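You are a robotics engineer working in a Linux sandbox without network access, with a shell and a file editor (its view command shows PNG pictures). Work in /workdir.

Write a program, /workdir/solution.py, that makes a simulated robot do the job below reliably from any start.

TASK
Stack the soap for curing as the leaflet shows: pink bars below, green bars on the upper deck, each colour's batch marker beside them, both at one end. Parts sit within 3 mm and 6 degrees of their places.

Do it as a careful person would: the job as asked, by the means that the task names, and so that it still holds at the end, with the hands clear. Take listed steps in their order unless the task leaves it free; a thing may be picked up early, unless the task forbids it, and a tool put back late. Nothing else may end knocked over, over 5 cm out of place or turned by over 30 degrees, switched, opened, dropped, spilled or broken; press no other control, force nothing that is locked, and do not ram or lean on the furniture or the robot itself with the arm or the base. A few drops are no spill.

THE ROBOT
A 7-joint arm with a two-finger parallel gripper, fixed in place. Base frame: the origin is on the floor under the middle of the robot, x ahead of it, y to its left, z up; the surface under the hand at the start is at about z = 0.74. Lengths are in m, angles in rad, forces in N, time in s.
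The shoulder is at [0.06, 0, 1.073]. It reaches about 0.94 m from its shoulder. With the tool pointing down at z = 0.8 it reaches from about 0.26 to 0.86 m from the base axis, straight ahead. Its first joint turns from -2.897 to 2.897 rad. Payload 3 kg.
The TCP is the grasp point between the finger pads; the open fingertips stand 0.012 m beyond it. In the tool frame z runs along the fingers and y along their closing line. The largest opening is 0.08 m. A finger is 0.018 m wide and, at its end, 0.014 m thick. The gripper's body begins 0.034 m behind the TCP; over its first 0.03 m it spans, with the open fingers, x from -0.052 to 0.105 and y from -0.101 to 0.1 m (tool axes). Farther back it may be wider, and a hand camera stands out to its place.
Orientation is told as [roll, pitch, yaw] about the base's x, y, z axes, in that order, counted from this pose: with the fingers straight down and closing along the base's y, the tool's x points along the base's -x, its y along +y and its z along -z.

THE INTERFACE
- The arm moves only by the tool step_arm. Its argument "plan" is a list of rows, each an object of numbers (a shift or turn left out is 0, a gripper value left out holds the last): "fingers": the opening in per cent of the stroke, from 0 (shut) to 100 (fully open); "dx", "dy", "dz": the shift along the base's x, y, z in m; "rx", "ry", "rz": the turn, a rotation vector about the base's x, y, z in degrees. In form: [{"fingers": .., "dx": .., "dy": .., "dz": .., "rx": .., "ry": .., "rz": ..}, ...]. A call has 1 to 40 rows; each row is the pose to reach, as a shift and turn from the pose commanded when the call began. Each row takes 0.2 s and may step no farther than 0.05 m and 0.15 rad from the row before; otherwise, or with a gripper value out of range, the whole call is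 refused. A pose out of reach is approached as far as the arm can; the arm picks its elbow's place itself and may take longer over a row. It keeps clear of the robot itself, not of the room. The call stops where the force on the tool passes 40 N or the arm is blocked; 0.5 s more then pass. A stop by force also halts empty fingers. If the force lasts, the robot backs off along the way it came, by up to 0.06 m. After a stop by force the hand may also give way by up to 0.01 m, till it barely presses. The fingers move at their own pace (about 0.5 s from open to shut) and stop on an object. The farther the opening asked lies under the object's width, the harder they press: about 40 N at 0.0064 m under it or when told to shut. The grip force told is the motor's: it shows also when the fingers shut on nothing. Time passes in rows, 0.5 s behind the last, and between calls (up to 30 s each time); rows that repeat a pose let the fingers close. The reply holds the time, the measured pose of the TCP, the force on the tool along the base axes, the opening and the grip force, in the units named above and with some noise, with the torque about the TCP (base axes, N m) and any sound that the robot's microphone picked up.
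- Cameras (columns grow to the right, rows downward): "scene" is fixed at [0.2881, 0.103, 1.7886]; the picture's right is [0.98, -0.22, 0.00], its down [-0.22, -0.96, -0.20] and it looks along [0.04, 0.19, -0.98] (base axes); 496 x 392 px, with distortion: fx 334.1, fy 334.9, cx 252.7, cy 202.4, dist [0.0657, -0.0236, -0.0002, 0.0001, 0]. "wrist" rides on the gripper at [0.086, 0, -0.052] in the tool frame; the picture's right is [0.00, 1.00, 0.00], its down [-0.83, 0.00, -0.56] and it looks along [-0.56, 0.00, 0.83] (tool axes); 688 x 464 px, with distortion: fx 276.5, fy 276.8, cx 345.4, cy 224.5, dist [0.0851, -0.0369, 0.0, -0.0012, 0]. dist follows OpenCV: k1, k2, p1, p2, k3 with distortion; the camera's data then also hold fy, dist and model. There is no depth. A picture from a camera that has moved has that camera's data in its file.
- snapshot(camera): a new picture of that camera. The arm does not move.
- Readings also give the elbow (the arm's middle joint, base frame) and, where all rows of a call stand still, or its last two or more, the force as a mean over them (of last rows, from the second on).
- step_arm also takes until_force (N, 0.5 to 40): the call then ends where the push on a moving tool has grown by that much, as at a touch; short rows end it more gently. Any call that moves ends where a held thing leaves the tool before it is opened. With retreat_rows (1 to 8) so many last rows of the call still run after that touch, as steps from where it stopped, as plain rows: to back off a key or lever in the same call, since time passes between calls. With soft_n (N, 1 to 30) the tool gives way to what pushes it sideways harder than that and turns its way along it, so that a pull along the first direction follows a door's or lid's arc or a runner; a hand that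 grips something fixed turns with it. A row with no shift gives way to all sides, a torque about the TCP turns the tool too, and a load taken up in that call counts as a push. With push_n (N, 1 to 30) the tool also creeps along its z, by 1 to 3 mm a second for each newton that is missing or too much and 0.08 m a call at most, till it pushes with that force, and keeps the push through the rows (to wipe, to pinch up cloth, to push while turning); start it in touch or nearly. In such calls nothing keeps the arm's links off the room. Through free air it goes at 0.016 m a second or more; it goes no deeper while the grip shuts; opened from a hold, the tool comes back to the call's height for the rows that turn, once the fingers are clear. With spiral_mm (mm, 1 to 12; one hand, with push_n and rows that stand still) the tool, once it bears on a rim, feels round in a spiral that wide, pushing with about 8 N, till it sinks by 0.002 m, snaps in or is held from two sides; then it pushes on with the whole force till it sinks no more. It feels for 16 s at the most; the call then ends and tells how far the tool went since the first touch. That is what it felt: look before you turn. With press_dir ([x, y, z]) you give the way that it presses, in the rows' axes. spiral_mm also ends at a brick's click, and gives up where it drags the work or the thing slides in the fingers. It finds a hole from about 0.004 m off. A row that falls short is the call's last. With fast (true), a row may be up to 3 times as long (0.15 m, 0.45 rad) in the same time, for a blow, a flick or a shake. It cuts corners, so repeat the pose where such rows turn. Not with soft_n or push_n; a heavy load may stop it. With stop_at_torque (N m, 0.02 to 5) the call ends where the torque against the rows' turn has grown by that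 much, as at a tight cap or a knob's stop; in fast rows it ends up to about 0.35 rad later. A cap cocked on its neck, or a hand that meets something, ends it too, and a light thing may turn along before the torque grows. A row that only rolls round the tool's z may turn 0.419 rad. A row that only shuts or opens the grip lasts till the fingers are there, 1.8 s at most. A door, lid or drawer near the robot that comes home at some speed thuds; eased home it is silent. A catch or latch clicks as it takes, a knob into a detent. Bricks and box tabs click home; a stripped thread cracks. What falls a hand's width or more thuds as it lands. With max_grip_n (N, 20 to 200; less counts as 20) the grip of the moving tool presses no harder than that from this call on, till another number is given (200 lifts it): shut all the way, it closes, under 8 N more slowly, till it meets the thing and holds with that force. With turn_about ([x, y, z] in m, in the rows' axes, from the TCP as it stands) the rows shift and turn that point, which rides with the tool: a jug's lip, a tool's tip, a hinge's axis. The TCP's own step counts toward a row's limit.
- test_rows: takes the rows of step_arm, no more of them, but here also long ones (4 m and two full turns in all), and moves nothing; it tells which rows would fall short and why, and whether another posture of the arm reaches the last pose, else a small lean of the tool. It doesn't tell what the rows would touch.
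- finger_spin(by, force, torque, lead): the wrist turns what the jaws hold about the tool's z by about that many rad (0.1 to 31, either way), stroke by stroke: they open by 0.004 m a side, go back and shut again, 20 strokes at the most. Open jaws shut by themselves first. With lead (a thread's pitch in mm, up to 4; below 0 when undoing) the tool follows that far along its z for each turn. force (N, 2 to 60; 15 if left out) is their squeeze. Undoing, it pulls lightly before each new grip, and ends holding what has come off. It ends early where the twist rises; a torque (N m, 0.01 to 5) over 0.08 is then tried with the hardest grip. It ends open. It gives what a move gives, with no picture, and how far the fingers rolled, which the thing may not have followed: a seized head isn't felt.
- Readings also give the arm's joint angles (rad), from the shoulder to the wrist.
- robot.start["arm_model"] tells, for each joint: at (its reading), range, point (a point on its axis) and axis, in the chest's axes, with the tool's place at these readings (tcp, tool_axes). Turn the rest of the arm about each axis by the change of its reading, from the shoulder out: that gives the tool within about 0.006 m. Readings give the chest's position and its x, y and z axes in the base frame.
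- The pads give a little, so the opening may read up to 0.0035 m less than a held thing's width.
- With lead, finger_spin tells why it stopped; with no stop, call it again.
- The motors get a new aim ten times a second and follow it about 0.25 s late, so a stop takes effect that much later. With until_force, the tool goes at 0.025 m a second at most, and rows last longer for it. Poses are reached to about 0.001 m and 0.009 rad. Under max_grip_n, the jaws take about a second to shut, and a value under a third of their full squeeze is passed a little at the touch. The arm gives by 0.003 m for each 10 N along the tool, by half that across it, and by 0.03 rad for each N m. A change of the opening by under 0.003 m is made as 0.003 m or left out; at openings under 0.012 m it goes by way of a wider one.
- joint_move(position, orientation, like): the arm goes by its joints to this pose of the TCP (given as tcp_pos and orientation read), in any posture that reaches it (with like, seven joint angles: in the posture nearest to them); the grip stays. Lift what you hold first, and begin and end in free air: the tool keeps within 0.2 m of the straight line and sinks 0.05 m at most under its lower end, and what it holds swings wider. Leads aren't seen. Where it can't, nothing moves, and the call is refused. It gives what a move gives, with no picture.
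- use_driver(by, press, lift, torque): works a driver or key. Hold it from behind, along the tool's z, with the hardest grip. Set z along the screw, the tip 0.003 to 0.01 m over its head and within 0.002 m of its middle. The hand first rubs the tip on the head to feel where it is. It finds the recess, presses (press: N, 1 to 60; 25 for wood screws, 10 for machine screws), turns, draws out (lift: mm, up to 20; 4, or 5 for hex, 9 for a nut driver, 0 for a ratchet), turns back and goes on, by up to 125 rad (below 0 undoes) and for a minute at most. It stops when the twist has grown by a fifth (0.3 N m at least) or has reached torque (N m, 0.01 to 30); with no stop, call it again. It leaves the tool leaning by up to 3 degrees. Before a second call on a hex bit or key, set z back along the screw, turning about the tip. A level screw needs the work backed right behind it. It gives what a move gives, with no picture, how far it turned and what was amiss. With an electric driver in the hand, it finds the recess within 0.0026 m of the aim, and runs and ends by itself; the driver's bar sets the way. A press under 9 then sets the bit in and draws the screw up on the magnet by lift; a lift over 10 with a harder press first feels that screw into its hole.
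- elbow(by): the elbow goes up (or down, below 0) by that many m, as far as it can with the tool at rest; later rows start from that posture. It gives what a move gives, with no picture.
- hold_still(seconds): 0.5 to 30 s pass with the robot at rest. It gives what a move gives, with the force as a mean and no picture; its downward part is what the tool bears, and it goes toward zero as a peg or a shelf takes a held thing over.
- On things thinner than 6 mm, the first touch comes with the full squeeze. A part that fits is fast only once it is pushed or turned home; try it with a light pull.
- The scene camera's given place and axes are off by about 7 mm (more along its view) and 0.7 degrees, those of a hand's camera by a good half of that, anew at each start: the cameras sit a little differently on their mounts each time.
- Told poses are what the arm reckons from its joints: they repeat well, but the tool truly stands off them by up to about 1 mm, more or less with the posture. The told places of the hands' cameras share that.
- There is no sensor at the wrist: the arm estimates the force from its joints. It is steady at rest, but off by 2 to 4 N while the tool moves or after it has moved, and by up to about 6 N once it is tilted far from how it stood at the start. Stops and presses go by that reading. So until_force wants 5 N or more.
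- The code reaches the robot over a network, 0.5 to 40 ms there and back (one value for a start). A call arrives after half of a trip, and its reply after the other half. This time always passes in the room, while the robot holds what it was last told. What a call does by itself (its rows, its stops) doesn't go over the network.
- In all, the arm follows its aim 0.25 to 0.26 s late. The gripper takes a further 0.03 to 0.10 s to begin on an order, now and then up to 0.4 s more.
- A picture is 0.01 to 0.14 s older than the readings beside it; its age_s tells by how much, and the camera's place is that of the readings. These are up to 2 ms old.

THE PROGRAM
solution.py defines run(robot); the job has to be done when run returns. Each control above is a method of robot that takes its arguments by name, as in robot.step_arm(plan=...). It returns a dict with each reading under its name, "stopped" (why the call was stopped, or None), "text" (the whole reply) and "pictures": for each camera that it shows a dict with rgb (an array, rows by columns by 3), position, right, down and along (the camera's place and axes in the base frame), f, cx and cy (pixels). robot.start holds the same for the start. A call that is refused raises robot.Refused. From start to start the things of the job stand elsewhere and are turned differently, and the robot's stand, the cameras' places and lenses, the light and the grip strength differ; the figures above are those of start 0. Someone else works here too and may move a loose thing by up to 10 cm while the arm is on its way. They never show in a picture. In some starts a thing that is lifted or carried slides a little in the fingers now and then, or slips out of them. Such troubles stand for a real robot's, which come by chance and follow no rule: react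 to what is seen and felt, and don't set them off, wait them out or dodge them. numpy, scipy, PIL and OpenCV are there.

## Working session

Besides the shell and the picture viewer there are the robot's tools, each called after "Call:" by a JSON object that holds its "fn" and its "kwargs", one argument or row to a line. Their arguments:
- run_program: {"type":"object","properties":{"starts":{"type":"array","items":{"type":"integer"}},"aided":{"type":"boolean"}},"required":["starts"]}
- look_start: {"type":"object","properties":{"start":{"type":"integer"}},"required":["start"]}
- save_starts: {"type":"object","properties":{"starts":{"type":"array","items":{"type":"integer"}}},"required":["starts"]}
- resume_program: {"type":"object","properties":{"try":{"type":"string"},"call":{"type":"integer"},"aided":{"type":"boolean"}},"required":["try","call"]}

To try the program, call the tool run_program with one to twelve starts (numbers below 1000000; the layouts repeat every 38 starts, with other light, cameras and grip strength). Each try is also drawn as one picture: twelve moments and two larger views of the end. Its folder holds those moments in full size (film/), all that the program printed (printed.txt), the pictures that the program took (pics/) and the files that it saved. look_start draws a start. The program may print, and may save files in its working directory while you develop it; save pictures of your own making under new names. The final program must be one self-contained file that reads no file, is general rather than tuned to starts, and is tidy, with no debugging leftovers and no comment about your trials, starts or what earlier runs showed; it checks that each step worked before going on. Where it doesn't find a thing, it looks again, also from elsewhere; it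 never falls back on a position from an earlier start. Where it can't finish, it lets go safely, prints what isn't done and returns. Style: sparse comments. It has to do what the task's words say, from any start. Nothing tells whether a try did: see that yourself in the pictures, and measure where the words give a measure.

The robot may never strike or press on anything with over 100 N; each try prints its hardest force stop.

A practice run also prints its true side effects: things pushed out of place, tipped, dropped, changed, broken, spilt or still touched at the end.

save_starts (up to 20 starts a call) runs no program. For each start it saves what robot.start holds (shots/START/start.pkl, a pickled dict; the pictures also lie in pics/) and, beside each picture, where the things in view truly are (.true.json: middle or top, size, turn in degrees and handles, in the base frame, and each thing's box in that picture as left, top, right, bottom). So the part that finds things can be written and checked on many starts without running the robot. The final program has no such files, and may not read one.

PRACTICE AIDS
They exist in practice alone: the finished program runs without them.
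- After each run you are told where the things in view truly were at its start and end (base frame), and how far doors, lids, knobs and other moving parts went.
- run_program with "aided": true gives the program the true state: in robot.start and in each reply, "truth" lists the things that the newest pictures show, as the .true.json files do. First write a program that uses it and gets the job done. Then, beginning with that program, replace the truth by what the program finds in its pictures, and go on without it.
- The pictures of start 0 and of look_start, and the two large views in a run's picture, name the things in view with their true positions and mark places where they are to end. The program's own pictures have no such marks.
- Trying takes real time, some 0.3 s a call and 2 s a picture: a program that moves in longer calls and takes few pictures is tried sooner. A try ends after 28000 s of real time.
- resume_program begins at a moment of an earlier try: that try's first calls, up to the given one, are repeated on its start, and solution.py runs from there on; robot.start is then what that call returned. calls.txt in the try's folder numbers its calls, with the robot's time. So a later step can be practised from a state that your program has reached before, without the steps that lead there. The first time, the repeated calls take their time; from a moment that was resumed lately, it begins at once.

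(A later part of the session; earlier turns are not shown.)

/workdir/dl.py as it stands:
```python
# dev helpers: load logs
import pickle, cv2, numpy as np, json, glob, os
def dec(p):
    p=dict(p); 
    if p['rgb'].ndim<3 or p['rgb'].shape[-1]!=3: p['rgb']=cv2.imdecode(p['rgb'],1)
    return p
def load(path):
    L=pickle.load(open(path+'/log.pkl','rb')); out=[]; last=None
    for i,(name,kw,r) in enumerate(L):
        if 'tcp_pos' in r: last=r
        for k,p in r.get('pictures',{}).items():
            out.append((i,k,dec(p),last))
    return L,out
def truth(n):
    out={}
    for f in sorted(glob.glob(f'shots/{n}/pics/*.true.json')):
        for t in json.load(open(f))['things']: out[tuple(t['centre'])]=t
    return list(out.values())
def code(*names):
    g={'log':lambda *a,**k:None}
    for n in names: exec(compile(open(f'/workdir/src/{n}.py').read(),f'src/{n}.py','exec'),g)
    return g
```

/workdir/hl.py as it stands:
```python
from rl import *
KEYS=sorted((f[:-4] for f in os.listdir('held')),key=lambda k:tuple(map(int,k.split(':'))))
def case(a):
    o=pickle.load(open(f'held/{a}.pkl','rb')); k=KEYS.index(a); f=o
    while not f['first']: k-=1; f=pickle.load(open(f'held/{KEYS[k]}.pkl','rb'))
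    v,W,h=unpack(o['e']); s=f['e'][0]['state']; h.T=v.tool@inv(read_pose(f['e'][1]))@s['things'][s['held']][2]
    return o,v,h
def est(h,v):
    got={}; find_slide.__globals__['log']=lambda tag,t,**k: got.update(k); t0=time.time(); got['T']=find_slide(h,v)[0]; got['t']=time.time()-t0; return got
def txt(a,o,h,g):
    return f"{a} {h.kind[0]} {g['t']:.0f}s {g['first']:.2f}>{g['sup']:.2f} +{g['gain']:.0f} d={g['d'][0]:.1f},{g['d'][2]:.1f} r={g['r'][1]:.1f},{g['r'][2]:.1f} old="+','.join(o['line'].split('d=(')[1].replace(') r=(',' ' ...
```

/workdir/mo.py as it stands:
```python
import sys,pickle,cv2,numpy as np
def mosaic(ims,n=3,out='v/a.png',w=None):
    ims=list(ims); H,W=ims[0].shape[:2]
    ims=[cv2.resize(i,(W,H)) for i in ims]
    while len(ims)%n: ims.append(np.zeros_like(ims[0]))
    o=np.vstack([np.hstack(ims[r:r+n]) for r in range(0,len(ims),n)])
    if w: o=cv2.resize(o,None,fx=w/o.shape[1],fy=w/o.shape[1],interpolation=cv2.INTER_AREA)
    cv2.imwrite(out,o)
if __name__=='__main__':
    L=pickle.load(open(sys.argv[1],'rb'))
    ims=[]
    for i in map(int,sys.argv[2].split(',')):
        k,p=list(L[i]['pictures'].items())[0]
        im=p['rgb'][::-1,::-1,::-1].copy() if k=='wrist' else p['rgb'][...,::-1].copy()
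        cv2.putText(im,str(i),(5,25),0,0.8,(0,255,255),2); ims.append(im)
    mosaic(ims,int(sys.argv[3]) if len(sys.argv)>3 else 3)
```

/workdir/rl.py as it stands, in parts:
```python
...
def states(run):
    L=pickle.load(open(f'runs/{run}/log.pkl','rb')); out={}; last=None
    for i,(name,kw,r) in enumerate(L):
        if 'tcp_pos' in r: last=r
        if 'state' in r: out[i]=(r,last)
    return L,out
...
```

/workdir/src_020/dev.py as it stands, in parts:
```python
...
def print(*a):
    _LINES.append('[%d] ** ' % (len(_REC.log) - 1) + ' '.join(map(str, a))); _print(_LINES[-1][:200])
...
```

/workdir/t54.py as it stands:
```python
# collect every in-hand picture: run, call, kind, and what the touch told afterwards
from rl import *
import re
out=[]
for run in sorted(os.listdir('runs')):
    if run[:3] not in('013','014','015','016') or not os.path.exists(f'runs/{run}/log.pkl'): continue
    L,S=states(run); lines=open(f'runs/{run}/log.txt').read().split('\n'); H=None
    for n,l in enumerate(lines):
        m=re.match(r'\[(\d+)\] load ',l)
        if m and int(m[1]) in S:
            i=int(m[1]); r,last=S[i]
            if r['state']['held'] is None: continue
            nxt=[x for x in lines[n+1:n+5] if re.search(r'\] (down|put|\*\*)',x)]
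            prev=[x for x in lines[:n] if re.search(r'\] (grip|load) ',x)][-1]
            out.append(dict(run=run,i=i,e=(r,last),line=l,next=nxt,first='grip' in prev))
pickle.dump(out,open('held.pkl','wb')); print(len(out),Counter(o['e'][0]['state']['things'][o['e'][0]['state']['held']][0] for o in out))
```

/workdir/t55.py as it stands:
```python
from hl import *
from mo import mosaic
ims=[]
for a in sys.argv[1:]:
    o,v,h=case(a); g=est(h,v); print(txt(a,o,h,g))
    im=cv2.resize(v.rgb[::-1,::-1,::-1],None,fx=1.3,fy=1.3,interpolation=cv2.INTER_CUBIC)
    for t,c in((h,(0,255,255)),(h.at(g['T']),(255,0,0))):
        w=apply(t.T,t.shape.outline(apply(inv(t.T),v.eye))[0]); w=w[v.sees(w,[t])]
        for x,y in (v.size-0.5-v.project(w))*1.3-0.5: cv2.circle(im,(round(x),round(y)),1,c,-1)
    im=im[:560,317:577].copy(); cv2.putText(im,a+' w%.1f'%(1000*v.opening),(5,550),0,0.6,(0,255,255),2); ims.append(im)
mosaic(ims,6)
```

Call:
{"fn": "run_program", "kwargs": {
  "starts": [82,86,114,117,119,123,124,130]
}}

```text
start 82: the program ran to its end; ended at 538 s after 316 calls; force stops 0; side effects: none; picture: runs/020_start82/film.png
truly, at the start (base frame, m): rack base middle [0.504, 0.511, 0.754], turned -50.0 degrees; upper deck middle [0.36, 0.369, 0.749], turned -53.0 degrees; rack post middle [0.366, 0.694, 0.804], turned 45.0 degrees; rack post middle [0.332, 0.728, 0.804], turned 45.0 degrees; rack post middle [0.687, 0.373, 0.804], turned 45.0 degrees; rack post middle [0.721, 0.339, 0.804], turned 45.0 degrees; pink soap bar middle [0.194, 0.5, 0.773], turned 42.0 degrees; pink soap bar middle [0.118, 0.613, 0.773], turned 26.0 degrees; pink soap bar middle [0.542, 0.159, 0.773], turned 38.0 degrees; pink soap bar middle [0.236,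 0.652, 0.773], turned 29.0 degrees; pink soap bar middle [0.619, 0.309, 0.773], turned 50.0 degrees; pink soap bar middle [0.703, 0.208, 0.773], turned 52.0 degrees; pink batch marker middle [0.372, 0.822, 0.765], turned -90.0 degrees; green soap bar middle [0.158, 0.567, 0.773], turned 39.0 degrees; green soap bar middle [0.483, 0.194, 0.773], turned 50.0 degrees; green soap bar middle [0.605, 0.115, 0.773], turned -90.0 degrees
truly, at the end (base frame, m): rack base middle [0.504, 0.511, 0.754], turned -50.0 degrees; upper deck middle [0.505, 0.511, 0.872], turned -50.0 degrees; rack post middle [0.435, 0.657, 0.815], turned 59.0 degrees; rack post middle [0.373, 0.606, 0.815], turned 25.0 degrees; rack post middle [0.574, 0.364, 0.815], turned 59.0 degrees; pink soap bar middle [0.52, 0.493, 0.793], turned 40.0 degrees; pink soap bar middle [0.43, 0.6, 0.793], turned 40.0 degrees; pink soap bar middle [0.549, 0.458, 0.793], turned 40.0 degrees; pink soap bar middle [0.461, 0.564, 0.793], turned 41.0 degrees; pink soap bar middle [0.578, 0.421, 0.793], turned 40.0 degrees; pink soap bar middle [0.49, 0.529, 0.793], turned 39.0 degrees; green soap bar middle [0.462, 0.564, 0.906], turned 40.0 degrees; green soap bar middle [0.548, 0.459, 0.906], turned 40.0 degrees; green soap bar middle [0.43, 0.599, 0.906], turned -140.0 degrees; green soap bar middle [0.521, 0.492, 0.906], turned 40.0 degrees; green soap bar middle [0.489, 0.53, 0.906], turned -140.0 degrees
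[316] ** The stack is complete.
317 calls, 80 pictures, 779 s, cpu 72 s

start 86: the program ran to its end; ended at 696 s after 415 calls; force stops 0; side effects: none; picture: runs/020_start86/film.png
truly, at the start (base frame, m): rack base middle [0.721, -0.091, 0.754], turned -95.0 degrees; upper deck middle [0.532, -0.1, 0.749], turned -104.0 degrees; rack post middle [0.749, 0.132, 0.804], turned 0.0 degrees; rack post middle [0.749, 0.18, 0.804], turned 0.0 degrees; rack post middle [0.749, -0.322, 0.804], turned 0.0 degrees; rack post middle [0.749, -0.37, 0.804], turned 0.0 degrees; pink soap bar middle [0.523, 0.119, 0.773], turned -6.0 degrees; pink soap bar middle [0.527, 0.254, 0.773], turned 3.0 degrees; pink soap bar middle [0.491, -0.374, 0.773], turned 1.0 degrees; pink soap bar middle [0.656, 0.18, 0.773], turned 13.0 degrees; pink soap bar middle [0.636, -0.314, 0.773], turned -5.0 degrees; pink soap bar middle [0.637, -0.436, 0.773], turned 149.0 degrees; pink batch marker middle [0.906, 0.259, 0.765], turned -151.0 degrees; green soap bar middle [0.502, 0.178, 0.773], turned 5.0 degrees; green soap bar middle [0.483, -0.316, 0.773], turned 1.0 degrees; green soap bar middle [0.52, -0.435, 0.773], turned 3.0 degrees
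truly, at the end (base frame, m): rack base middle [0.721, -0.091, 0.754], turned -95.0 degrees; upper deck middle [0.721, -0.092, 0.872], turned -95.0 degrees; rack post middle [0.694, 0.068, 0.815], turned -12.0 degrees; rack post middle [0.748, -0.251, 0.815], turned 29.0 degrees; rack post middle [0.669, -0.245, 0.815], turned -11.0 degrees; pink soap bar middle [0.727, -0.023, 0.793], turned -3.0 degrees; pink soap bar middle [0.718, -0.116, 0.793], turned -5.0 degrees; pink soap bar middle [0.715, -0.16, 0.793], turned -5.0 degrees; pink soap bar middle [0.724, -0.069, 0.793], turned -5.0 degrees; pink soap bar middle [0.73, 0.024, 0.793], turned -5.0 degrees; pink soap bar middle [0.711, -0.208, 0.793], turned 175.0 degrees; pink batch marker middle [0.708, -0.247, 0.78], turned 175.0 degrees; green soap bar middle [0.721, -0.115, 0.906], turned -4.0 degrees; green soap bar middle [0.715, -0.206, 0.906], turned -5.0 degrees; green soap bar middle [0.52, -0.435, 0.773], turned 3.0 degrees; green soap bar middle [0.659, 0.123, 0.773], turned -1.0 degrees
[222] ** STOP stopped in row 14: the held thing left the tool; the commanded pose is now the measured one
[222] ** Setback: the green bar slipped out.
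[308] ** Setback: the deck isn't where it was.
[321] ** Setback: the arm stopped: out of reach.
[350] ** Setback: the arm stopped: out of reach.
[363] ** Setback: the arm stopped: out of reach.
[376] ** Setback: the arm stopped: out of reach.
[389] ** Setback: the arm stopped: out of reach.
[402] ** Setback: the arm stopped: out of reach.
[415] ** Setback: the arm stopped: out of reach.
[415] ** Not finished: too many setbacks.
416 calls, 122 pictures, 956 s, cpu 87 s

start 114: the program ran to its end; ended at 560 s after 329 calls; force stops 0; side effects: none; picture: runs/020_start114/film.png
truly, at the start (base frame, m): rack base middle [0.413, 0.42, 0.754], turned -45.0 degrees; upper deck middle [0.31, 0.322, 0.749], turned -41.0 degrees; rack post middle [0.295, 0.623, 0.804], turned 45.0 degrees; rack post middle [0.261, 0.657, 0.804], turned 45.0 degrees; rack post middle [0.616, 0.302, 0.804], turned 45.0 degrees; rack post middle [0.65, 0.268, 0.804], turned 45.0 degrees; pink soap bar middle [0.132, 0.448, 0.773], turned -132.0 degrees; pink soap bar middle [0.052, 0.541, 0.773], turned 48.0 degrees; pink soap bar middle [0.458, 0.086, 0.773], turned -134.0 degrees; pink soap bar middle [0.178, 0.574, 0.773], turned 41.0 degrees; pink soap bar middle [0.516, 0.221, 0.773], turned 32.0 degrees; pink soap bar middle [0.609, 0.125, 0.773], turned 34.0 degrees; pink batch marker middle [0.214, 0.639, 0.748], turned 0.0 degrees; green soap bar middle [0.086, 0.487, 0.773], turned 42.0 degrees; green soap bar middle [0.416, 0.113, 0.773], turned 41.0 degrees; green soap bar middle [0.527, 0.044, 0.773], turned 92.0 degrees
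truly, at the end (base frame, m): rack base middle [0.413, 0.42, 0.754], turned -45.0 degrees; upper deck middle [0.413, 0.42, 0.872], turned -45.0 degrees; rack post middle [0.274, 0.503, 0.815], turned 12.0 degrees; rack post middle [0.33, 0.559, 0.815], turned 62.0 degrees; rack post middle [0.495, 0.28, 0.815], turned 64.0 degrees; pink soap bar middle [0.461, 0.371, 0.793], turned -135.0 degrees; pink soap bar middle [0.364, 0.468, 0.793], turned 47.0 degrees; pink soap bar middle [0.332, 0.502, 0.793], turned -135.0 degrees; pink soap bar middle [0.397, 0.437, 0.793], turned 45.0 degrees; pink soap bar middle [0.495, 0.338, 0.793], turned 45.0 degrees; pink soap bar middle [0.43, 0.403, 0.793], turned 45.0 degrees; green soap bar middle [0.397, 0.437, 0.906], turned 45.0 degrees; green soap bar middle [0.43, 0.402, 0.906], turned 45.0 degrees; green soap bar middle [0.363, 0.47, 0.906], turned 45.0 degrees; green soap bar middle [0.461, 0.371, 0.906], turned -135.0 degrees; green soap bar middle [0.495, 0.338, 0.906], turned 45.0 degrees
[329] ** The stack is complete.
330 calls, 85 pictures, 838 s, cpu 77 s

start 117: the program ran to its end; ended at 785 s after 452 calls; force stops 0; side effects: none; picture: runs/020_start117/film.png
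truly, at the start (base frame, m): rack base middle [0.492, 0.443, 0.754], turned -45.0 degrees; upper deck middle [0.398, 0.318, 0.749], turned -44.0 degrees; rack post middle [0.401, 0.658, 0.804], turned 45.0 degrees; rack post middle [0.367, 0.692, 0.804], turned 45.0 degrees; rack post middle [0.722, 0.337, 0.804], turned 45.0 degrees; rack post middle [0.756, 0.303, 0.804], turned 45.0 degrees; pink soap bar middle [0.231, 0.458, 0.773], turned 49.0 degrees; pink soap bar middle [0.148, 0.564, 0.773], turned 13.0 degrees; pink soap bar middle [0.585, 0.135, 0.773], turned 36.0 degrees; pink soap bar middle [0.286, 0.599, 0.773], turned 45.0 degrees; pink soap bar middle [0.66, 0.282, 0.773], turned 41.0 degrees; pink soap bar middle [0.721, 0.168, 0.773], turned 47.0 degrees; pink batch marker middle [0.438, 0.773, 0.765], turned -67.0 degrees; green soap bar middle [0.179, 0.497, 0.773], turned 47.0 degrees; green soap bar middle [0.552, 0.172, 0.773], turned 46.0 degrees; green soap bar middle [0.624, 0.09, 0.773], turned 59.0 degrees
truly, at the end (base frame, m): rack base middle [0.492, 0.443, 0.754], turned -45.0 degrees; upper deck middle [0.492, 0.443, 0.872], turned -46.0 degrees; rack post middle [0.411, 0.582, 0.815], turned 36.0 degrees; rack post middle [0.353, 0.526, 0.815], turned -88.0 degrees; rack post middle [0.573, 0.303, 0.815], turned 53.0 degrees; pink soap bar middle [0.509, 0.424, 0.793], turned 45.0 degrees; pink soap bar middle [0.445, 0.491, 0.793], turned 45.0 degrees; pink soap bar middle [0.476, 0.459, 0.793], turned 44.0 degrees; pink soap bar middle [0.54, 0.393, 0.793], turned 44.0 degrees; pink soap bar middle [0.574, 0.359, 0.793], turned 45.0 degrees; pink soap bar middle [0.411, 0.525, 0.793], turned 45.0 degrees; green soap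 bar middle [0.476, 0.46, 0.906], turned 44.0 degrees; green soap bar middle [0.573, 0.36, 0.906], turned 44.0 degrees; green soap bar middle [0.54, 0.394, 0.906], turned 44.0 degrees; green soap bar middle [0.411, 0.525, 0.906], turned 44.0 degrees; green soap bar middle [0.445, 0.491, 0.906], turned 44.0 degrees
[63] ** STOP stopped in row 5: the held thing left the tool; the commanded pose is now the measured one
[63] ** Setback: the pink bar slipped out.
[137] ** STOP stopped in row 19: the held thing left the tool; the commanded pose is now the measured one
[137] ** Setback: the post slipped out.
[192] ** Setback: the post doesn't stand as it should.
[361] ** STOP stopped in row 6: the held thing left the tool; the commanded pose is now the measured one
[361] ** Setback: the green bar slipped out.
[452] ** The stack is complete.
453 calls, 131 pictures, 1087 s, cpu 113 s

start 119: the program ran to its end; ended at 479 s after 284 calls; force stops 0; side effects: none; picture: runs/020_start119/film.png
truly, at the start (base frame, m): rack base middle [0.397, 0.46, 0.754], turned -39.0 degrees; upper deck middle [0.249, 0.338, 0.749], turned -54.0 degrees; rack post middle [0.26, 0.658, 0.804], turned 45.0 degrees; rack post middle [0.226, 0.692, 0.804], turned 45.0 degrees; rack post middle [0.581, 0.337, 0.804], turned 45.0 degrees; rack post middle [0.615, 0.303, 0.804], turned 45.0 degrees; pink soap bar middle [0.098, 0.485, 0.773], turned 42.0 degrees; pink soap bar middle [0.02, 0.583, 0.773], turned 47.0 degrees; pink soap bar middle [0.44, 0.101, 0.773], turned 43.0 degrees; pink soap bar middle [0.15, 0.616, 0.773], turned -126.0 degrees; pink soap bar middle [0.495, 0.249, 0.773], turned 47.0 degrees; pink soap bar middle [0.591, 0.189, 0.773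], turned -111.0 degrees; pink batch marker middle [0.177, 0.768, 0.765], turned -58.0 degrees; green soap bar middle [0.035, 0.513, 0.773], turned 63.0 degrees; green soap bar middle [0.396, 0.152, 0.773], turned 72.0 degrees; green soap bar middle [0.48, 0.055, 0.773], turned -135.0 degrees
truly, at the end (base frame, m): rack base middle [0.397, 0.46, 0.754], turned -39.0 degrees; upper deck middle [0.396, 0.46, 0.872], turned -39.0 degrees; rack post middle [0.301, 0.591, 0.815], turned 38.0 degrees; rack post middle [0.251, 0.528, 0.815], turned 62.0 degrees; rack post middle [0.493, 0.329, 0.815], turned 38.0 degrees; pink soap bar middle [0.416, 0.444, 0.793], turned 51.0 degrees; pink soap bar middle [0.343, 0.504, 0.793], turned 50.0 degrees; pink soap bar middle [0.45, 0.416, 0.793], turned 51.0 degrees; pink soap bar middle [0.378, 0.474, 0.793], turned -129.0 degrees; pink soap bar middle [0.308, 0.534, 0.793], turned 51.0 degrees; pink soap bar middle [0.487, 0.385, 0.793], turned -129.0 degrees; green soap bar middle [0.415, 0.444, 0.906], turned 52.0 degrees; green soap bar middle [0.486, 0.385, 0.906], turned 50.0 degrees; green soap bar middle [0.449, 0.416, 0.906], turned -129.0 degrees; green soap bar middle [0.306, 0.533, 0.906], turned 50.0 degrees; green soap bar middle [0.344, 0.503, 0.906], turned 52.0 degrees
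[284] ** The stack is complete.
285 calls, 73 pictures, 730 s, cpu 78 s

start 123: the program ran to its end; ended at 631 s after 372 calls; force stops 0; side effects: none; picture: runs/020_start123/film.png
truly, at the start (base frame, m): rack base middle [0.349, 0.525, 0.754], turned -2.0 degrees; upper deck middle [0.352, 0.366, 0.749], turned 2.0 degrees; rack post middle [0.118, 0.599, 0.804], turned 90.0 degrees; rack post middle [0.07, 0.599, 0.804], turned 90.0 degrees; rack post middle [0.572, 0.599, 0.804], turned 90.0 degrees; rack post middle [0.62, 0.599, 0.804], turned 90.0 degrees; pink soap bar middle [0.12, 0.354, 0.773], turned 87.0 degrees; pink soap bar middle [0.003, 0.347, 0.773], turned 91.0 degrees; pink soap bar middle [0.63, 0.339, 0.773], turned 78.0 degrees; pink soap bar middle [0.076, 0.527, 0.773], turned 89.0 degrees; pink soap bar middle [0.565, 0.513, 0.773], turned 83.0 degrees; pink soap bar middle [0.684, 0.481, 0.773], turned 97.0 degrees; pink batch marker middle [0.009, 0.77, 0.765], turned 39.0 degrees; green soap bar middle [0.058, 0.378, 0.773], turned 87.0 degrees; green soap bar middle [0.567, 0.358, 0.773], turned 88.0 degrees; green soap bar middle [0.713, 0.371, 0.773], turned 73.0 degrees
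truly, at the end (base frame, m): rack base middle [0.349, 0.525, 0.754], turned -2.0 degrees; upper deck middle [0.349, 0.525, 0.872], turned -2.0 degrees; rack post middle [0.193, 0.569, 0.815], turned 148.0 degrees; rack post middle [0.191, 0.489, 0.815], turned 94.0 degrees; rack post middle [0.505, 0.481, 0.815], turned 125.0 degrees; pink soap bar middle [0.373, 0.525, 0.793], turned 88.0 degrees; pink soap bar middle [0.326, 0.525, 0.793], turned 88.0 degrees; pink soap bar middle [0.282, 0.527, 0.793], turned 88.0 degrees; pink soap bar middle [0.466, 0.522, 0.793], turned 88.0 degrees; pink soap bar middle [0.234, 0.528, 0.793], turned 88.0 degrees; pink soap bar middle [0.419, 0.522, 0.793], turned 89.0 degrees; green soap bar middle [0.282, 0.527, 0.906], turned 88.0 degrees; green soap bar middle [0.374, 0.525, 0.906], turned 88.0 degrees; green soap bar middle [0.418, 0.522, 0.906], turned 88.0 degrees; green soap bar middle [0.234, 0.528, 0.906], turned 88.0 degrees; green soap bar middle [0.326, 0.526, 0.906], turned 88.0 degrees
[294] ** STOP stopped in row 7: the held thing left the tool; the commanded pose is now the measured one
[294] ** Setback: the green bar slipped out.
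[372] ** The stack is complete.
373 calls, 98 pictures, 899 s, cpu 76 s

start 124: the program ran to its end; ended at 594 s after 336 calls; force stops 0; side effects: none; picture: runs/020_start124/film.png
truly, at the start (base frame, m): rack base middle [0.721, -0.091, 0.754], turned -95.0 degrees; upper deck middle [0.532, -0.1, 0.749], turned -104.0 degrees; rack post middle [0.749, 0.132, 0.804], turned 0.0 degrees; rack post middle [0.749, 0.18, 0.804], turned 0.0 degrees; rack post middle [0.749, -0.322, 0.804], turned 0.0 degrees; rack post middle [0.749, -0.37, 0.804], turned 0.0 degrees; pink soap bar middle [0.523, 0.119, 0.773], turned -6.0 degrees; pink soap bar middle [0.527, 0.254, 0.773], turned 3.0 degrees; pink soap bar middle [0.491, -0.374, 0.773], turned 1.0 degrees; pink soap bar middle [0.656, 0.18, 0.773], turned 13.0 degrees; pink soap bar middle [0.636, -0.314, 0.773], turned -5.0 degrees; pink soap bar middle [0.637, -0.436, 0.773], turned 149.0 degrees; pink batch marker middle [0.906, 0.259, 0.765], turned -151.0 degrees; green soap bar middle [0.502, 0.178, 0.773], turned 5.0 degrees; green soap bar middle [0.483, -0.316, 0.773], turned 1.0 degrees; green soap bar middle [0.52, -0.435, 0.773], turned 3.0 degrees
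truly, at the end (base frame, m): rack base middle [0.721, -0.091, 0.754], turned -95.0 degrees; upper deck middle [0.722, -0.091, 0.872], turned -95.0 degrees; rack post middle [0.774, 0.062, 0.815], turned -70.0 degrees; rack post middle [0.694, 0.068, 0.815], turned -35.0 degrees; rack post middle [0.669, -0.245, 0.815], turned -9.0 degrees; pink soap bar middle [0.719, -0.115, 0.793], turned -4.0 degrees; pink soap bar middle [0.727, -0.023, 0.793], turned -3.0 degrees; pink soap bar middle [0.715, -0.159, 0.793], turned -5.0 degrees; pink soap bar middle [0.723, -0.068, 0.793], turned -4.0 degrees; pink soap bar middle [0.73, 0.024, 0.793], turned -4.0 degrees; pink soap bar middle [0.712, -0.207, 0.793], turned 176.0 degrees; green soap bar middle [0.72, -0.116, 0.906], turned -5.0 degrees; green soap bar middle [0.709, -0.206, 0.906], turned -4.0 degrees; green soap bar middle [0.722, -0.067, 0.906], turned -5.0 degrees; green soap bar middle [0.729, 0.025, 0.906], turned -5.0 degrees; green soap bar middle [0.728, -0.022, 0.906], turned -2.0 degrees
[52] ** STOP stopped in row 7: the held thing left the tool; the commanded pose is now the measured one
[52] ** Setback: the pink bar slipped out.
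[250] ** STOP stopped in row 18: the held thing left the tool; the commanded pose is now the measured one
[250] ** Setback: the green bar slipped out.
[336] ** The stack is complete.
337 calls, 97 pictures, 860 s, cpu 91 s

start 130: the program ran to its end; ended at 648 s after 371 calls; force stops 0; side effects: none; picture: runs/020_start130/film.png
truly, at the start (base frame, m): rack base middle [0.693, -0.047, 0.754], turned -93.0 degrees; upper deck middle [0.537, -0.052, 0.749], turned -85.0 degrees; rack post middle [0.749, 0.182, 0.804], turned 0.0 degrees; rack post middle [0.749, 0.23, 0.804], turned 0.0 degrees; rack post middle [0.749, -0.272, 0.804], turned 0.0 degrees; rack post middle [0.749, -0.32, 0.804], turned 0.0 degrees; pink soap bar middle [0.516, 0.158, 0.773], turned -2.0 degrees; pink soap bar middle [0.526, 0.291, 0.773], turned 13.0 degrees; pink soap bar middle [0.507, -0.343, 0.773], turned -4.0 degrees; pink soap bar middle [0.646, 0.231, 0.773], turned 9.0 degrees; pink soap bar middle [0.649, -0.259, 0.773], turned 3.0 degrees; pink soap bar middle [0.634, -0.387, 0.773], turned -17.0 degrees; pink batch marker middle [0.911, 0.229, 0.765], turned 150.0 degrees; green soap bar middle [0.539, 0.227, 0.773], turned 10.0 degrees; green soap bar middle [0.518, -0.286, 0.773], turned 1.0 degrees; green soap bar middle [0.482, -0.399, 0.773], turned -175.0 degrees
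truly, at the end (base frame, m): rack base middle [0.693, -0.047, 0.754], turned -93.0 degrees; upper deck middle [0.533, -0.051, 0.749], turned -85.0 degrees; rack post middle [0.559, 0.108, 0.806], turned -49.0 degrees; rack post middle [0.519, 0.106, 0.806], turned -27.0 degrees; rack post middle [0.749, -0.272, 0.804], turned 0.0 degrees; rack post middle [0.749, -0.32, 0.804], turned 0.0 degrees; pink soap bar middle [0.692, -0.07, 0.793], turned -2.0 degrees; pink soap bar middle [0.697, 0.021, 0.793], turned -1.0 degrees; pink soap bar middle [0.694, -0.023, 0.793], turned -3.0 degrees; pink soap bar middle [0.699, 0.069, 0.793], turned -3.0 degrees; pink soap bar middle [0.688, -0.163, 0.793], turned -2.0 degrees; pink soap bar middle [0.691, -0.115, 0.793], turned -3.0 degrees; pink batch marker middle [0.641, -0.386, 0.748], turned -180.0 degrees; green soap bar middle [0.539, 0.227, 0.773], turned 10.0 degrees; green soap bar middle [0.562, -0.326, 0.773], turned -45.0 degrees; green soap bar middle [0.482, -0.399, 0.773], turned -175.0 degrees
[161] ** Setback: the pink marker doesn't go in.
[218] ** Setback: the pink marker doesn't go in.
[255] ** Setback: the pink marker doesn't go in.
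[287] ** Setback: the grip on the pink marker failed.
[368] ** Setback: the pink marker has turned in the fingers.
[371] ** Not finished: there is no room for putting down the pink marker.
372 calls, 107 pictures, 987 s, cpu 151 s
```

```bash
cd /workdir; cat rec.out; grep -v stock runs/020_start86/log.txt | awk -F'[][]' '$2>=296 && $2<=352' | cut -c1-150 | head -40; echo; grep "stock deck" runs/020_start86/log.txt; sed -n '318,326p' runs/020_start86/calls.txt | cut -c1-200
```

```text
multiprocessing.pool.RemoteTraceback: 
"""
Traceback (most recent call last):
  File "/workdir/rec.py", line 16, in trial
    try: j.work(); ok=True
         ~~~~~~^^
  File "src/f_job.py", line 384, in work
    self.recover(setbacks[self.moves])
    ~~~~~~~~~~~~^^^^^^^^^^^^^^^^^^^^^^
  File "src/f_job.py", line 356, in recover
    self.survey()
    ~~~~~~~~~~~^^
  File "src/f_job.py", line 119, in survey
    if self.take_stock(self.tour(TABLE_VIEWS + STACK_VIEWS * self.planner.deck.done, swing)):
                       ~~~~~~~~~^^^^^^^^^^^^^^^^^^^^^^^^^^^^^^^^^^^^^^^^^^^^^^^^^^^^^^^^^^^
  File "src/f_job.py", line 83, in tour
    for view in self.visit(apply(base, spot), heading(base) + (yaw + swing) * DEG, height, (12, 0, -12, -24))]
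                ~~~~~~~~~~^^^^^^^^^^^^^^^^^^^^^^^^^^^^^^^^^^^^^^^^^^^^^^^^^^^^^^^^^^^^^^^^^^^^^^^^^^^^^^^^^^^
  File "src/f_job.py", line 75, in visit
    view.hide(self.held)
    ^^^^^^^^^
AttributeError: 'NoneType' object has no attribute 'hide'
"""

The above exception was the direct cause of the following exception:

Traceback (most recent call last):
  File "/workdir/rec.py", line 26, in <module>
    for key,ok,txt in P.imap_unordered(trial,keys):
                      ~~~~~~~~~~~~~~~~^^^^^^^^^^^^
AttributeError: 'NoneType' object has no attribute 'hide'
[297] down green bar off=(0.3 -0.3 -12.9) r=(-0.1 -0.1 0.2) touched=True short=0.10 f=(-2.3 1.0 2.8)
[300] put green bar sup=0.91 d=(-0.1 -0.3 0.0) r=(0.0 0.0 -0.1)
[300] MOVE green bar cost=0.04 to=('bar', 'green')
[300] travel None rows=17 top=992.60
[302] locate green bar kept=0.74 best=0.86 moved=0.6mm/0.2°
[304] grip green bar width=25.80 off=(0.4 -0.0 -0.3) r=(-0.1 0.1 0.0) lean=0.00 at=(0.0 0.0 45.5)
[305] travel green bar rows=25 top=958.20
[308] load green bar first=-0.21 sup=0.57 gain=456.61 d=(24.3 -1.2 30.9) r=(0.0 79.3 -0.1) n=608
[308] locate deck kept=0.16 best=0.22 moved=2.9mm/0.4°
[308] ** Setback: the deck isn't where it was.
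[321] ** Setback: the arm stopped: out of reach.
[322] travel green bar rows=26 top=1034.90
[325] load green bar first=-0.10 sup=0.47 gain=310.34 d=(18.7 0.2 28.8) r=(-0.0 64.6 0.0) n=608
[327] down green bar off=(14.9 -0.5 -31.5) r=(0.0 -0.0 0.1) touched=True short=-2.59 f=(-0.3 1.7 1.1)
[337] offer green bar at=(505.8 20.9 784.0) z=(0.0 1.0 0.0) score=0.95 sup=0.78 fill=0.95 seen=4.00
[337] offer green bar at=(490.6 19.3 773.7) z=(0.0 0.0 1.0) score=0.66 sup=0.28 fill=0.76 seen=4.00
[337] offer green bar at=(609.3 -299.5 784.0) z=(0.0 1.0 0.0) score=0.65 sup=0.19 fill=0.54 seen=1.41
[337] offer green bar at=(523.0 -239.3 784.0) z=(0.0 1.0 0.0) score=0.65 sup=0.06 fill=0.07 seen=2.37
[337] offer green bar at=(526.7 -303.5 773.7) z=(0.0 0.0 1.0) score=0.63 sup=0.39 fill=1.00 seen=0.02
[337] offer green bar at=(588.1 -292.3 773.7) z=(0.0 0.0 1.0) score=0.58 sup=0.17 fill=0.31 seen=1.38
[337] offer green bar at=(533.7 -382.7 753.0) z=(-1.0 0.0 0.0) score=0.53 sup=0.00 fill=0.00 seen=0.03
[337] offer green bar at=(518.6 -371.2 753.0) z=(-1.0 0.0 0.0) score=0.48 sup=0.00 fill=0.00 seen=0.01
[337] offer green bar at=(506.0 21.1 783.4) z=(-0.0 -1.0 0.0) score=0 sup=0.77 fill=0.93 seen=4.00
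[337] offer green bar at=(504.1 20.9 783.5) z=(-0.0 1.0 -0.0) score=0 sup=0.70 fill=0.95 seen=4.00
[337] offer green bar at=(506.0 21.1 783.5) z=(0.0 1.0 0.0) score=0 sup=0.77 fill=0.95 seen=4.00
[337] offer green bar at=(504.1 20.9 783.5) z=(0.0 -1.0 -0.0) score=0 sup=0.69 fill=0.93 seen=4.00
[337] offer green bar at=(506.0 21.1 783.5) z=(0.0 1.0 0.0) score=0 sup=0.77 fill=0.95 seen=4.00
[337] offer green bar at=(504.1 20.9 783.5) z=(0.0 -1.0 -0.0) score=0 sup=0.69 fill=0.93 seen=4.00
[337] ridges green bar a=-0.33 b=-1.04
[337] examined green bar n=4 at=(505.8 20.9 784.0) z=(0.0 1.0 0.0)
[350] ** Setback: the arm stopped: out of reach.

[20] stock deck sup=0.79 fill=0.90 seen=6.52 moved=0.0mm/0.0°
[244] stock deck sup=0.74 fill=0.99 seen=6.09 moved=0.3mm/0.0°
318 523.4 s step_arm
319 524.9 s step_arm
320 524.9 s snapshot
321 528.5 s step_arm
322 529.2 s step_arm
323 534.0 s step_arm
324 535.8 s step_arm
325 535.8 s snapshot
326 541.5 s step_arm
```

```bash
cd /workdir; grep -v stock runs/020_start130/log.txt | awk -F'[][]' '$2>=112 && $2<=372' | grep -E "marker" | grep -vE "offer|travel" | sed -E 's/off=\([^)]*\) r=\([^)]*\) //; s/pink marker //' | cut -c1-110 | awk 'NR<=24 || /\*\*|MOVE|grip|exam|put/' | head -60
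```

```text
[119] MOVE cost=14.40 to=deck
[121] locate kept=0.59 best=0.78 moved=0.3mm/1.8°
[123] grip width=11.10 lean=33.93 at=(0.0 11.0 43.0)
[127] load first=0.45 sup=0.67 gain=18.10 d=(-6.9 0.6 2.4) r=(-0.1 -3.7 -1.9) n=608
[129] down touched=True short=14.15 f=(-1.9 1.5 3.9)
[130] load first=0.40 sup=0.66 gain=24.75 d=(-7.9 0.6 4.8) r=(-0.2 -6.8 -1.9) n=488
[133] down touched=True short=12.07 f=(-0.6 1.7 2.1)
[134] load first=0.37 sup=0.64 gain=21.17 d=(-6.8 0.9 8.7) r=(-0.0 -31.2 -0.0) n=488
[137] down touched=True short=7.47 f=(1.8 1.2 0.8)
[138] down touched=True short=7.37 f=(0.7 1.1 0.1)
[139] load first=0.39 sup=0.63 gain=42.49 d=(-7.7 0.2 5.1) r=(-0.3 21.2 1.4) n=128
[142] down touched=True short=12.67 f=(-1.5 2.6 1.9)
[143] load first=0.45 sup=0.67 gain=46.75 d=(-0.0 0.0 -0.0) r=(-0.0 -0.0 -0.0) n=128
[146] down touched=True short=15.60 f=(0.4 2.1 1.2)
[147] load first=0.37 sup=0.76 gain=75.04 d=(-13.6 0.8 1.2) r=(-0.3 21.2 -0.7) n=488
[150] down touched=True short=12.96 f=(-0.7 1.0 2.3)
[151] load first=0.53 sup=0.71 gain=31.59 d=(0.0 0.0 -0.0) r=(-0.0 -0.0 -1.3) n=128
[154] down touched=True short=16.30 f=(1.4 2.2 1.6)
[155] load first=0.38 sup=0.62 gain=33.92 d=(-5.6 0.4 3.1) r=(-0.0 -4.9 -1.3) n=488
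[158] down touched=True short=13.61 f=(-1.4 1.0 3.0)
[159] load first=0.41 sup=0.65 gain=31.94 d=(-5.9 0.4 4.0) r=(-0.1 -5.6 -2.0) n=488
[161] ** Setback: the doesn't go in.
[179] MOVE cost=10.44 to=deck
[181] load first=-0.01 sup=0.61 gain=193.28 d=(-0.0 0.0 4.6) r=(-0.0 -0.0 -0.0) n=368
[218] ** Setback: the doesn't go in.
[255] ** Setback: the doesn't go in.
[273] MOVE cost=10.54 to=deck
[281] put sup=0.58 d=(0.4 -0.3 0.0) r=(0.0 0.0 -0.2)
[281] MOVE cost=0.66 to=('marker', 'pink')
[285] grip width=0.00 lean=10.00 at=(0.0 0.0 34.0)
[287] ** Setback: the grip on the failed.
[315] examined n=4 at=(473.9 -215.2 755.4) z=(0.9 -0.5 -0.0)
[333] examined n=4 at=(468.5 -213.6 747.7) z=(-1.0 0.0 -0.1)
[361] examined n=4 at=(471.6 -251.3 748.3) z=(-1.0 0.0 -0.1)
[361] MOVE cost=5.98 to=table
[365] grip width=42.90 lean=0.00 at=(-9.0 0.0 34.0)
[368] ** Setback: the has turned in the fingers.
[371] ** Not finished: there is no room for putting down the pink marker.
```

```bash
cd /workdir; export OMP_NUM_THREADS=1 OPENBLAS_NUM_THREADS=1; sed -i "s/if run\[:3\] not in('013','014','015','016')/if run[:3] not in sys.argv[1:]/; s/^pickle.dump(out.*$/for o in out: pickle.dump(o,open(f\"held\/{int(o['run'][:3])}:{o['run'][9:]}:{o['i']}.pkl\",'wb'))/" t54.py; python t54.py 020; python t55.py 20:130:127 20:130:139 20:130:181 20:130:368 20:86:308 20:86:325 | cut -c1-60; cp v/a.png v/b.png; python - <<'E'
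from rl import *
L,S=states('020_start86')
for i in (321,350,363):
    print(i,L[i][2]['text'][:420]); print(np.round(L[i-2][2]['tcp_pos'],3) if 'tcp_pos' in L[i-2][2] else '', len(L[i][1]['plan']), {k:round(v,3) for k,v in L[i][1]['plan'][-1].items()})
E
python rl.py 020_start130 121,285
```

```text
20:130:127 m 4s 0.45>0.67 +18 d=-6.9,2.4 r=-3.7,-1.9 old=-6.
20:130:139 m 1s 0.39>0.63 +42 d=-7.7,5.1 r=21.2,1.4 old=-7.7
20:130:181 m 2s -0.01>0.61 +193 d=-0.0,4.6 r=-0.0,-0.0 old=-
20:130:368 m 1s 0.96>0.96 +0 d=-0.0,-0.0 r=0.0,-0.0 old=-0.0
20:86:308 b 5s -0.21>0.57 +457 d=24.3,30.9 r=79.3,-0.1 old=2
20:86:325 b 5s -0.10>0.47 +310 d=18.7,28.8 r=64.6,0.0 old=18
321 clock: 528.5
tcp_pos: [0.6579, -0.3763, 1.0279]
orientation: [-0.002, -0.026, 0.07]
force: [-0.9, 1.3, -0.2]
moment: [-0.26, -0.18, 0.12]
width: 0.0255
finger_force: 27.4
joint angles: [-2.855, -1.215, 1.581, 1.37, 1.241, 1.618, -1.161]
elbow: [0.3679, 0.005, 1.1819]
out of reach, approached as far as the arm can: row 15 (row 15: joint 1 at its end (1 is at the shoulder); short by 0.012 m and 0.14 rad)
joints allow a
[ 0.608 -0.288  0.977] 16 {'dx': 0.054, 'dy': -0.1, 'dz': 0.051, 'rx': -8.091, 'ry': 10.383, 'rz': -84.614}
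350 clock: 590.7
tcp_pos: [0.6568, -0.3775, 1.0282]
orientation: [0.002, -0.021, 0.056]
force: [-1.9, 0.9, 0.6]
moment: [-0.17, -0.19, 0.22]
width: 0.0795
finger_force: 0.1
joint angles: [-2.859, -1.199, 1.597, 1.367, 1.222, 1.613, -1.143]
elbow: [0.367, 0.0031, 1.186]
out of reach, approached as far as the arm can: row 15 (row 15: joint 1 at its end (1 is at the shoulder); short by 0.011 m and 0.14 rad)
joints allow a t
[ 0.607 -0.287  0.977] 16 {'dx': 0.055, 'dy': -0.1, 'dz': 0.051, 'rx': -8.066, 'ry': 10.423, 'rz': -84.637, 'fingers': 100.0}
363 clock: 611.8
tcp_pos: [0.6556, -0.3778, 1.0277]
orientation: [-0.002, -0.016, 0.044]
force: [-1.1, 2.2, 0.5]
moment: [-0.23, 0.02, 0.15]
width: 0.0795
finger_force: 0.0
joint angles: [-2.859, -1.196, 1.602, 1.368, 1.211, 1.609, -1.131]
elbow: [0.366, 0.0029, 1.186]
out of reach, approached as far as the arm can: row 15 (row 15: joint 1 at its end (1 is at the shoulder); short by 0.012 m and 0.122 rad)
joints allow a 
[ 0.607 -0.288  0.977] 16 {'dx': 0.055, 'dy': -0.1, 'dz': 0.051, 'rx': -8.088, 'ry': 10.405, 'rz': -84.612, 'fingers': 100.0}Traceback (most recent call last):
  File "/workdir/rl.py", line 25, in <module>
    v,W,h=unpack(S[i]); im=draw(v,W); cv2.putText(im,str(i),(5,25),0,0.8,(0,255,255),2); ims.append(im)
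                 ~^^^
KeyError: 285
```

View /workdir/v/b.png

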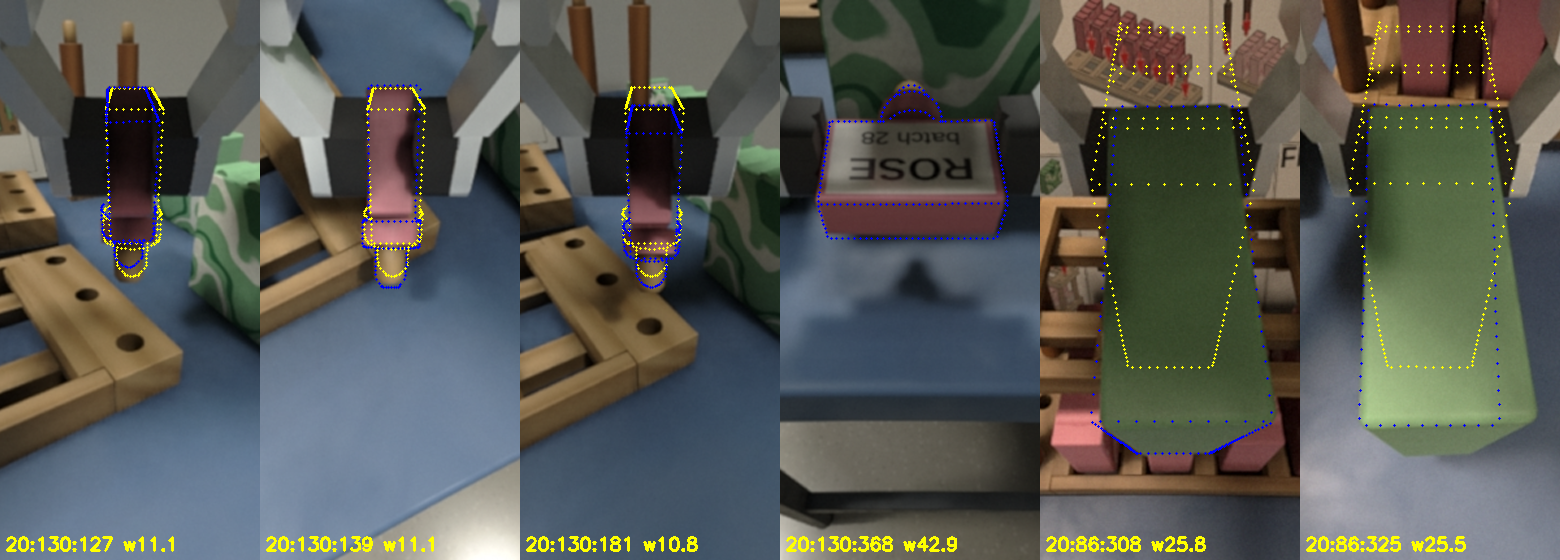

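```bash
cd /workdir; export OMP_NUM_THREADS=1 OPENBLAS_NUM_THREADS=1; python - <<'E'
from rl import *
for run in sorted(glob.glob('runs/020*')+glob.glob('runs/016*')):
    L,S=states(run[5:]); Q=np.array([[i]+list(r['joint angles'])+[np.arctan2(r['tcp_pos'][1],r['tcp_pos'][0]-.06),r['elbow'][2]] for i,(n,k,r) in enumerate(L) if 'joint angles' in r])
    print(run[5:],'max|q3| %.2f max|q1-b| %.2f minq2 %.2f elbow calls %d'%(abs(Q[:,3]).max(),abs(Q[:,1]-Q[:,8]).max(),Q[:,2].min(),sum(e[0]=='elbow' for e in L)))
    if run.endswith('020_start86'): print(np.round(Q[(Q[:,0]>205)&(Q[:,0]<322)][::5][:,[0,1,2,3,4,8,9]],2).tolist())
E
python rl.py 020_start130 121,281,283,363 2; grep -E "^\[(27[3-9]|28[0-7]|36[0-9])\]" runs/020_start130/log.txt | grep -vE "stock|offer" | cut -c1-130
```

```text
016_start76 max|q3| 2.88 max|q1-b| 2.99 minq2 -1.19 elbow calls 7
016_start77 max|q3| 1.32 max|q1-b| 1.32 minq2 -0.25 elbow calls 1
016_start79 max|q3| 1.26 max|q1-b| 1.22 minq2 -0.36 elbow calls 5
016_start80 max|q3| 2.39 max|q1-b| 2.36 minq2 -1.58 elbow calls 8
016_start82 max|q3| 0.58 max|q1-b| 0.58 minq2 -0.53 elbow calls 3
016_start83 max|q3| 0.93 max|q1-b| 0.84 minq2 -0.62 elbow calls 2
016_start86 max|q3| 0.93 max|q1-b| 0.74 minq2 -0.35 elbow calls 3
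016_start88 max|q3| 0.64 max|q1-b| 0.60 minq2 -0.24 elbow calls 0
020_start114 max|q3| 0.85 max|q1-b| 0.83 minq2 -0.35 elbow calls 3
020_start117 max|q3| 0.94 max|q1-b| 1.01 minq2 -0.47 elbow calls 9
020_start119 max|q3| 0.66 max|q1-b| 0.64 minq2 -0.54 elbow calls 0
020_start123 max|q3| 1.03 max|q1-b| 1.11 minq2 -0.73 elbow calls 6
020_start124 max|q3| 0.67 max|q1-b| 0.63 minq2 -0.35 elbow calls 0
020_start130 max|q3| 2.68 max|q1-b| 2.59 minq2 -1.15 elbow calls 0
020_start82 max|q3| 0.65 max|q1-b| 0.72 minq2 -0.53 elbow calls 3
020_start86 max|q3| 2.31 max|q1-b| 2.39 minq2 -1.43 elbow calls 7
[[207.0, -0.36, 0.62, -0.01, 1.61, -0.37, 1.28], [213.0, -0.36, 0.62, -0.01, 1.61, -0.37, 1.28], [220.0, -0.56, 0.48, -0.07, 2.28, -0.64, 1.32], [226.0, 0.17, 0.36, 0.23, 1.72, 0.41, 1.34], [235.0, -0.53, 0.57, -0.05, 1.36, -0.57, 1.29], [245.0, -0.04, 0.3, -0.16, 1.99, -0.19, 1.35], [254.0, -0.26, 0.47, 0.03, 1.75, -0.34, 1.32], [260.0, -0.49, 0.62, -0.06, 2.05, -0.38, 1.28], [266.0, -1.24, 0.68, 0.4, 2.44, -0.54, 1.27], [272.0, -1.15, 0.65, 0.45, 1.77, -0.58, 1.28], [278.0, -0.99, 0.67, 0.27, 1.77, -0.58, 1.27], [284.0, -0.85, 0.48, 0.46, 2.26, -0.32, 1.32], [291.0, -1.8, -0.62, 2.31, 2.38, 0.38, 1.3], [297.0, -2.51, -0.83, 2.14, 1.68, -0.17, 1.25], [304.0, -2.0, -1.02, 2.28, 1.71, 0.39, 1.19], [310.0, -1.48, -0.46, 1.54, 2.16, 0.19, 1.36], [319.0, -2.74, -0.66, 2.02, 1.79, -0.48, 1.3]]
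[273] MOVE pink marker cost=10.54 to=deck
[273] travel pink marker rows=16 top=1011.27
[275] load pink marker first=-0.02 sup=0.61 gain=152.57 d=(-10.1 0.5 23.2) r=(0.1 -48.9 0.4) n=248
[275] locate deck kept=0.57 best=0.63 moved=0.5mm/0.0°
[277] down pink marker off=(8.8 -0.4 -15.5) r=(-0.1 -0.1 0.0) touched=True short=3.23 f=(2.2 -1.0 -1.2)
[278] down pink marker off=(8.8 -0.4 -15.5) r=(-0.1 -0.1 0.0) touched=True short=1.13 f=(2.7 -1.1 -2.1)
[281] put pink marker sup=0.58 d=(0.4 -0.3 0.0) r=(0.0 0.0 -0.2)
[281] MOVE pink marker cost=0.66 to=('marker', 'pink')
[281] travel None rows=16 top=862.35
[283] locate pink marker kept=0.09 best=0.37 moved=4.9mm/0.5°
[285] grip pink marker width=0.00 off=(-0.6 -1.0 0.4) r=(-0.1 -0.2 -0.2) lean=10.00 at=(0.0 0.0 34.0)
[287] ** Setback: the grip on the pink marker failed.
[361] examined pink marker n=4 at=(471.6 -251.3 748.3) z=(-1.0 0.0 -0.1)
[361] MOVE pink marker cost=5.98 to=table
[361] travel None rows=5 top=885.63
[363] locate pink marker kept=0.65 best=0.69 moved=0.4mm/0.5°
[365] grip pink marker width=42.90 off=(0.5 -0.7 0.3) r=(-0.1 -0.1 0.1) lean=0.00 at=(-9.0 0.0 34.0)
[366] travel pink marker rows=18 top=854.65
[368] load pink marker first=0.96 sup=0.96 gain=0.00 d=(-0.0 0.0 -0.0) r=(-0.0 0.0 -0.0) n=128
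[368] ** Setback: the pink marker has turned in the fingers.
```

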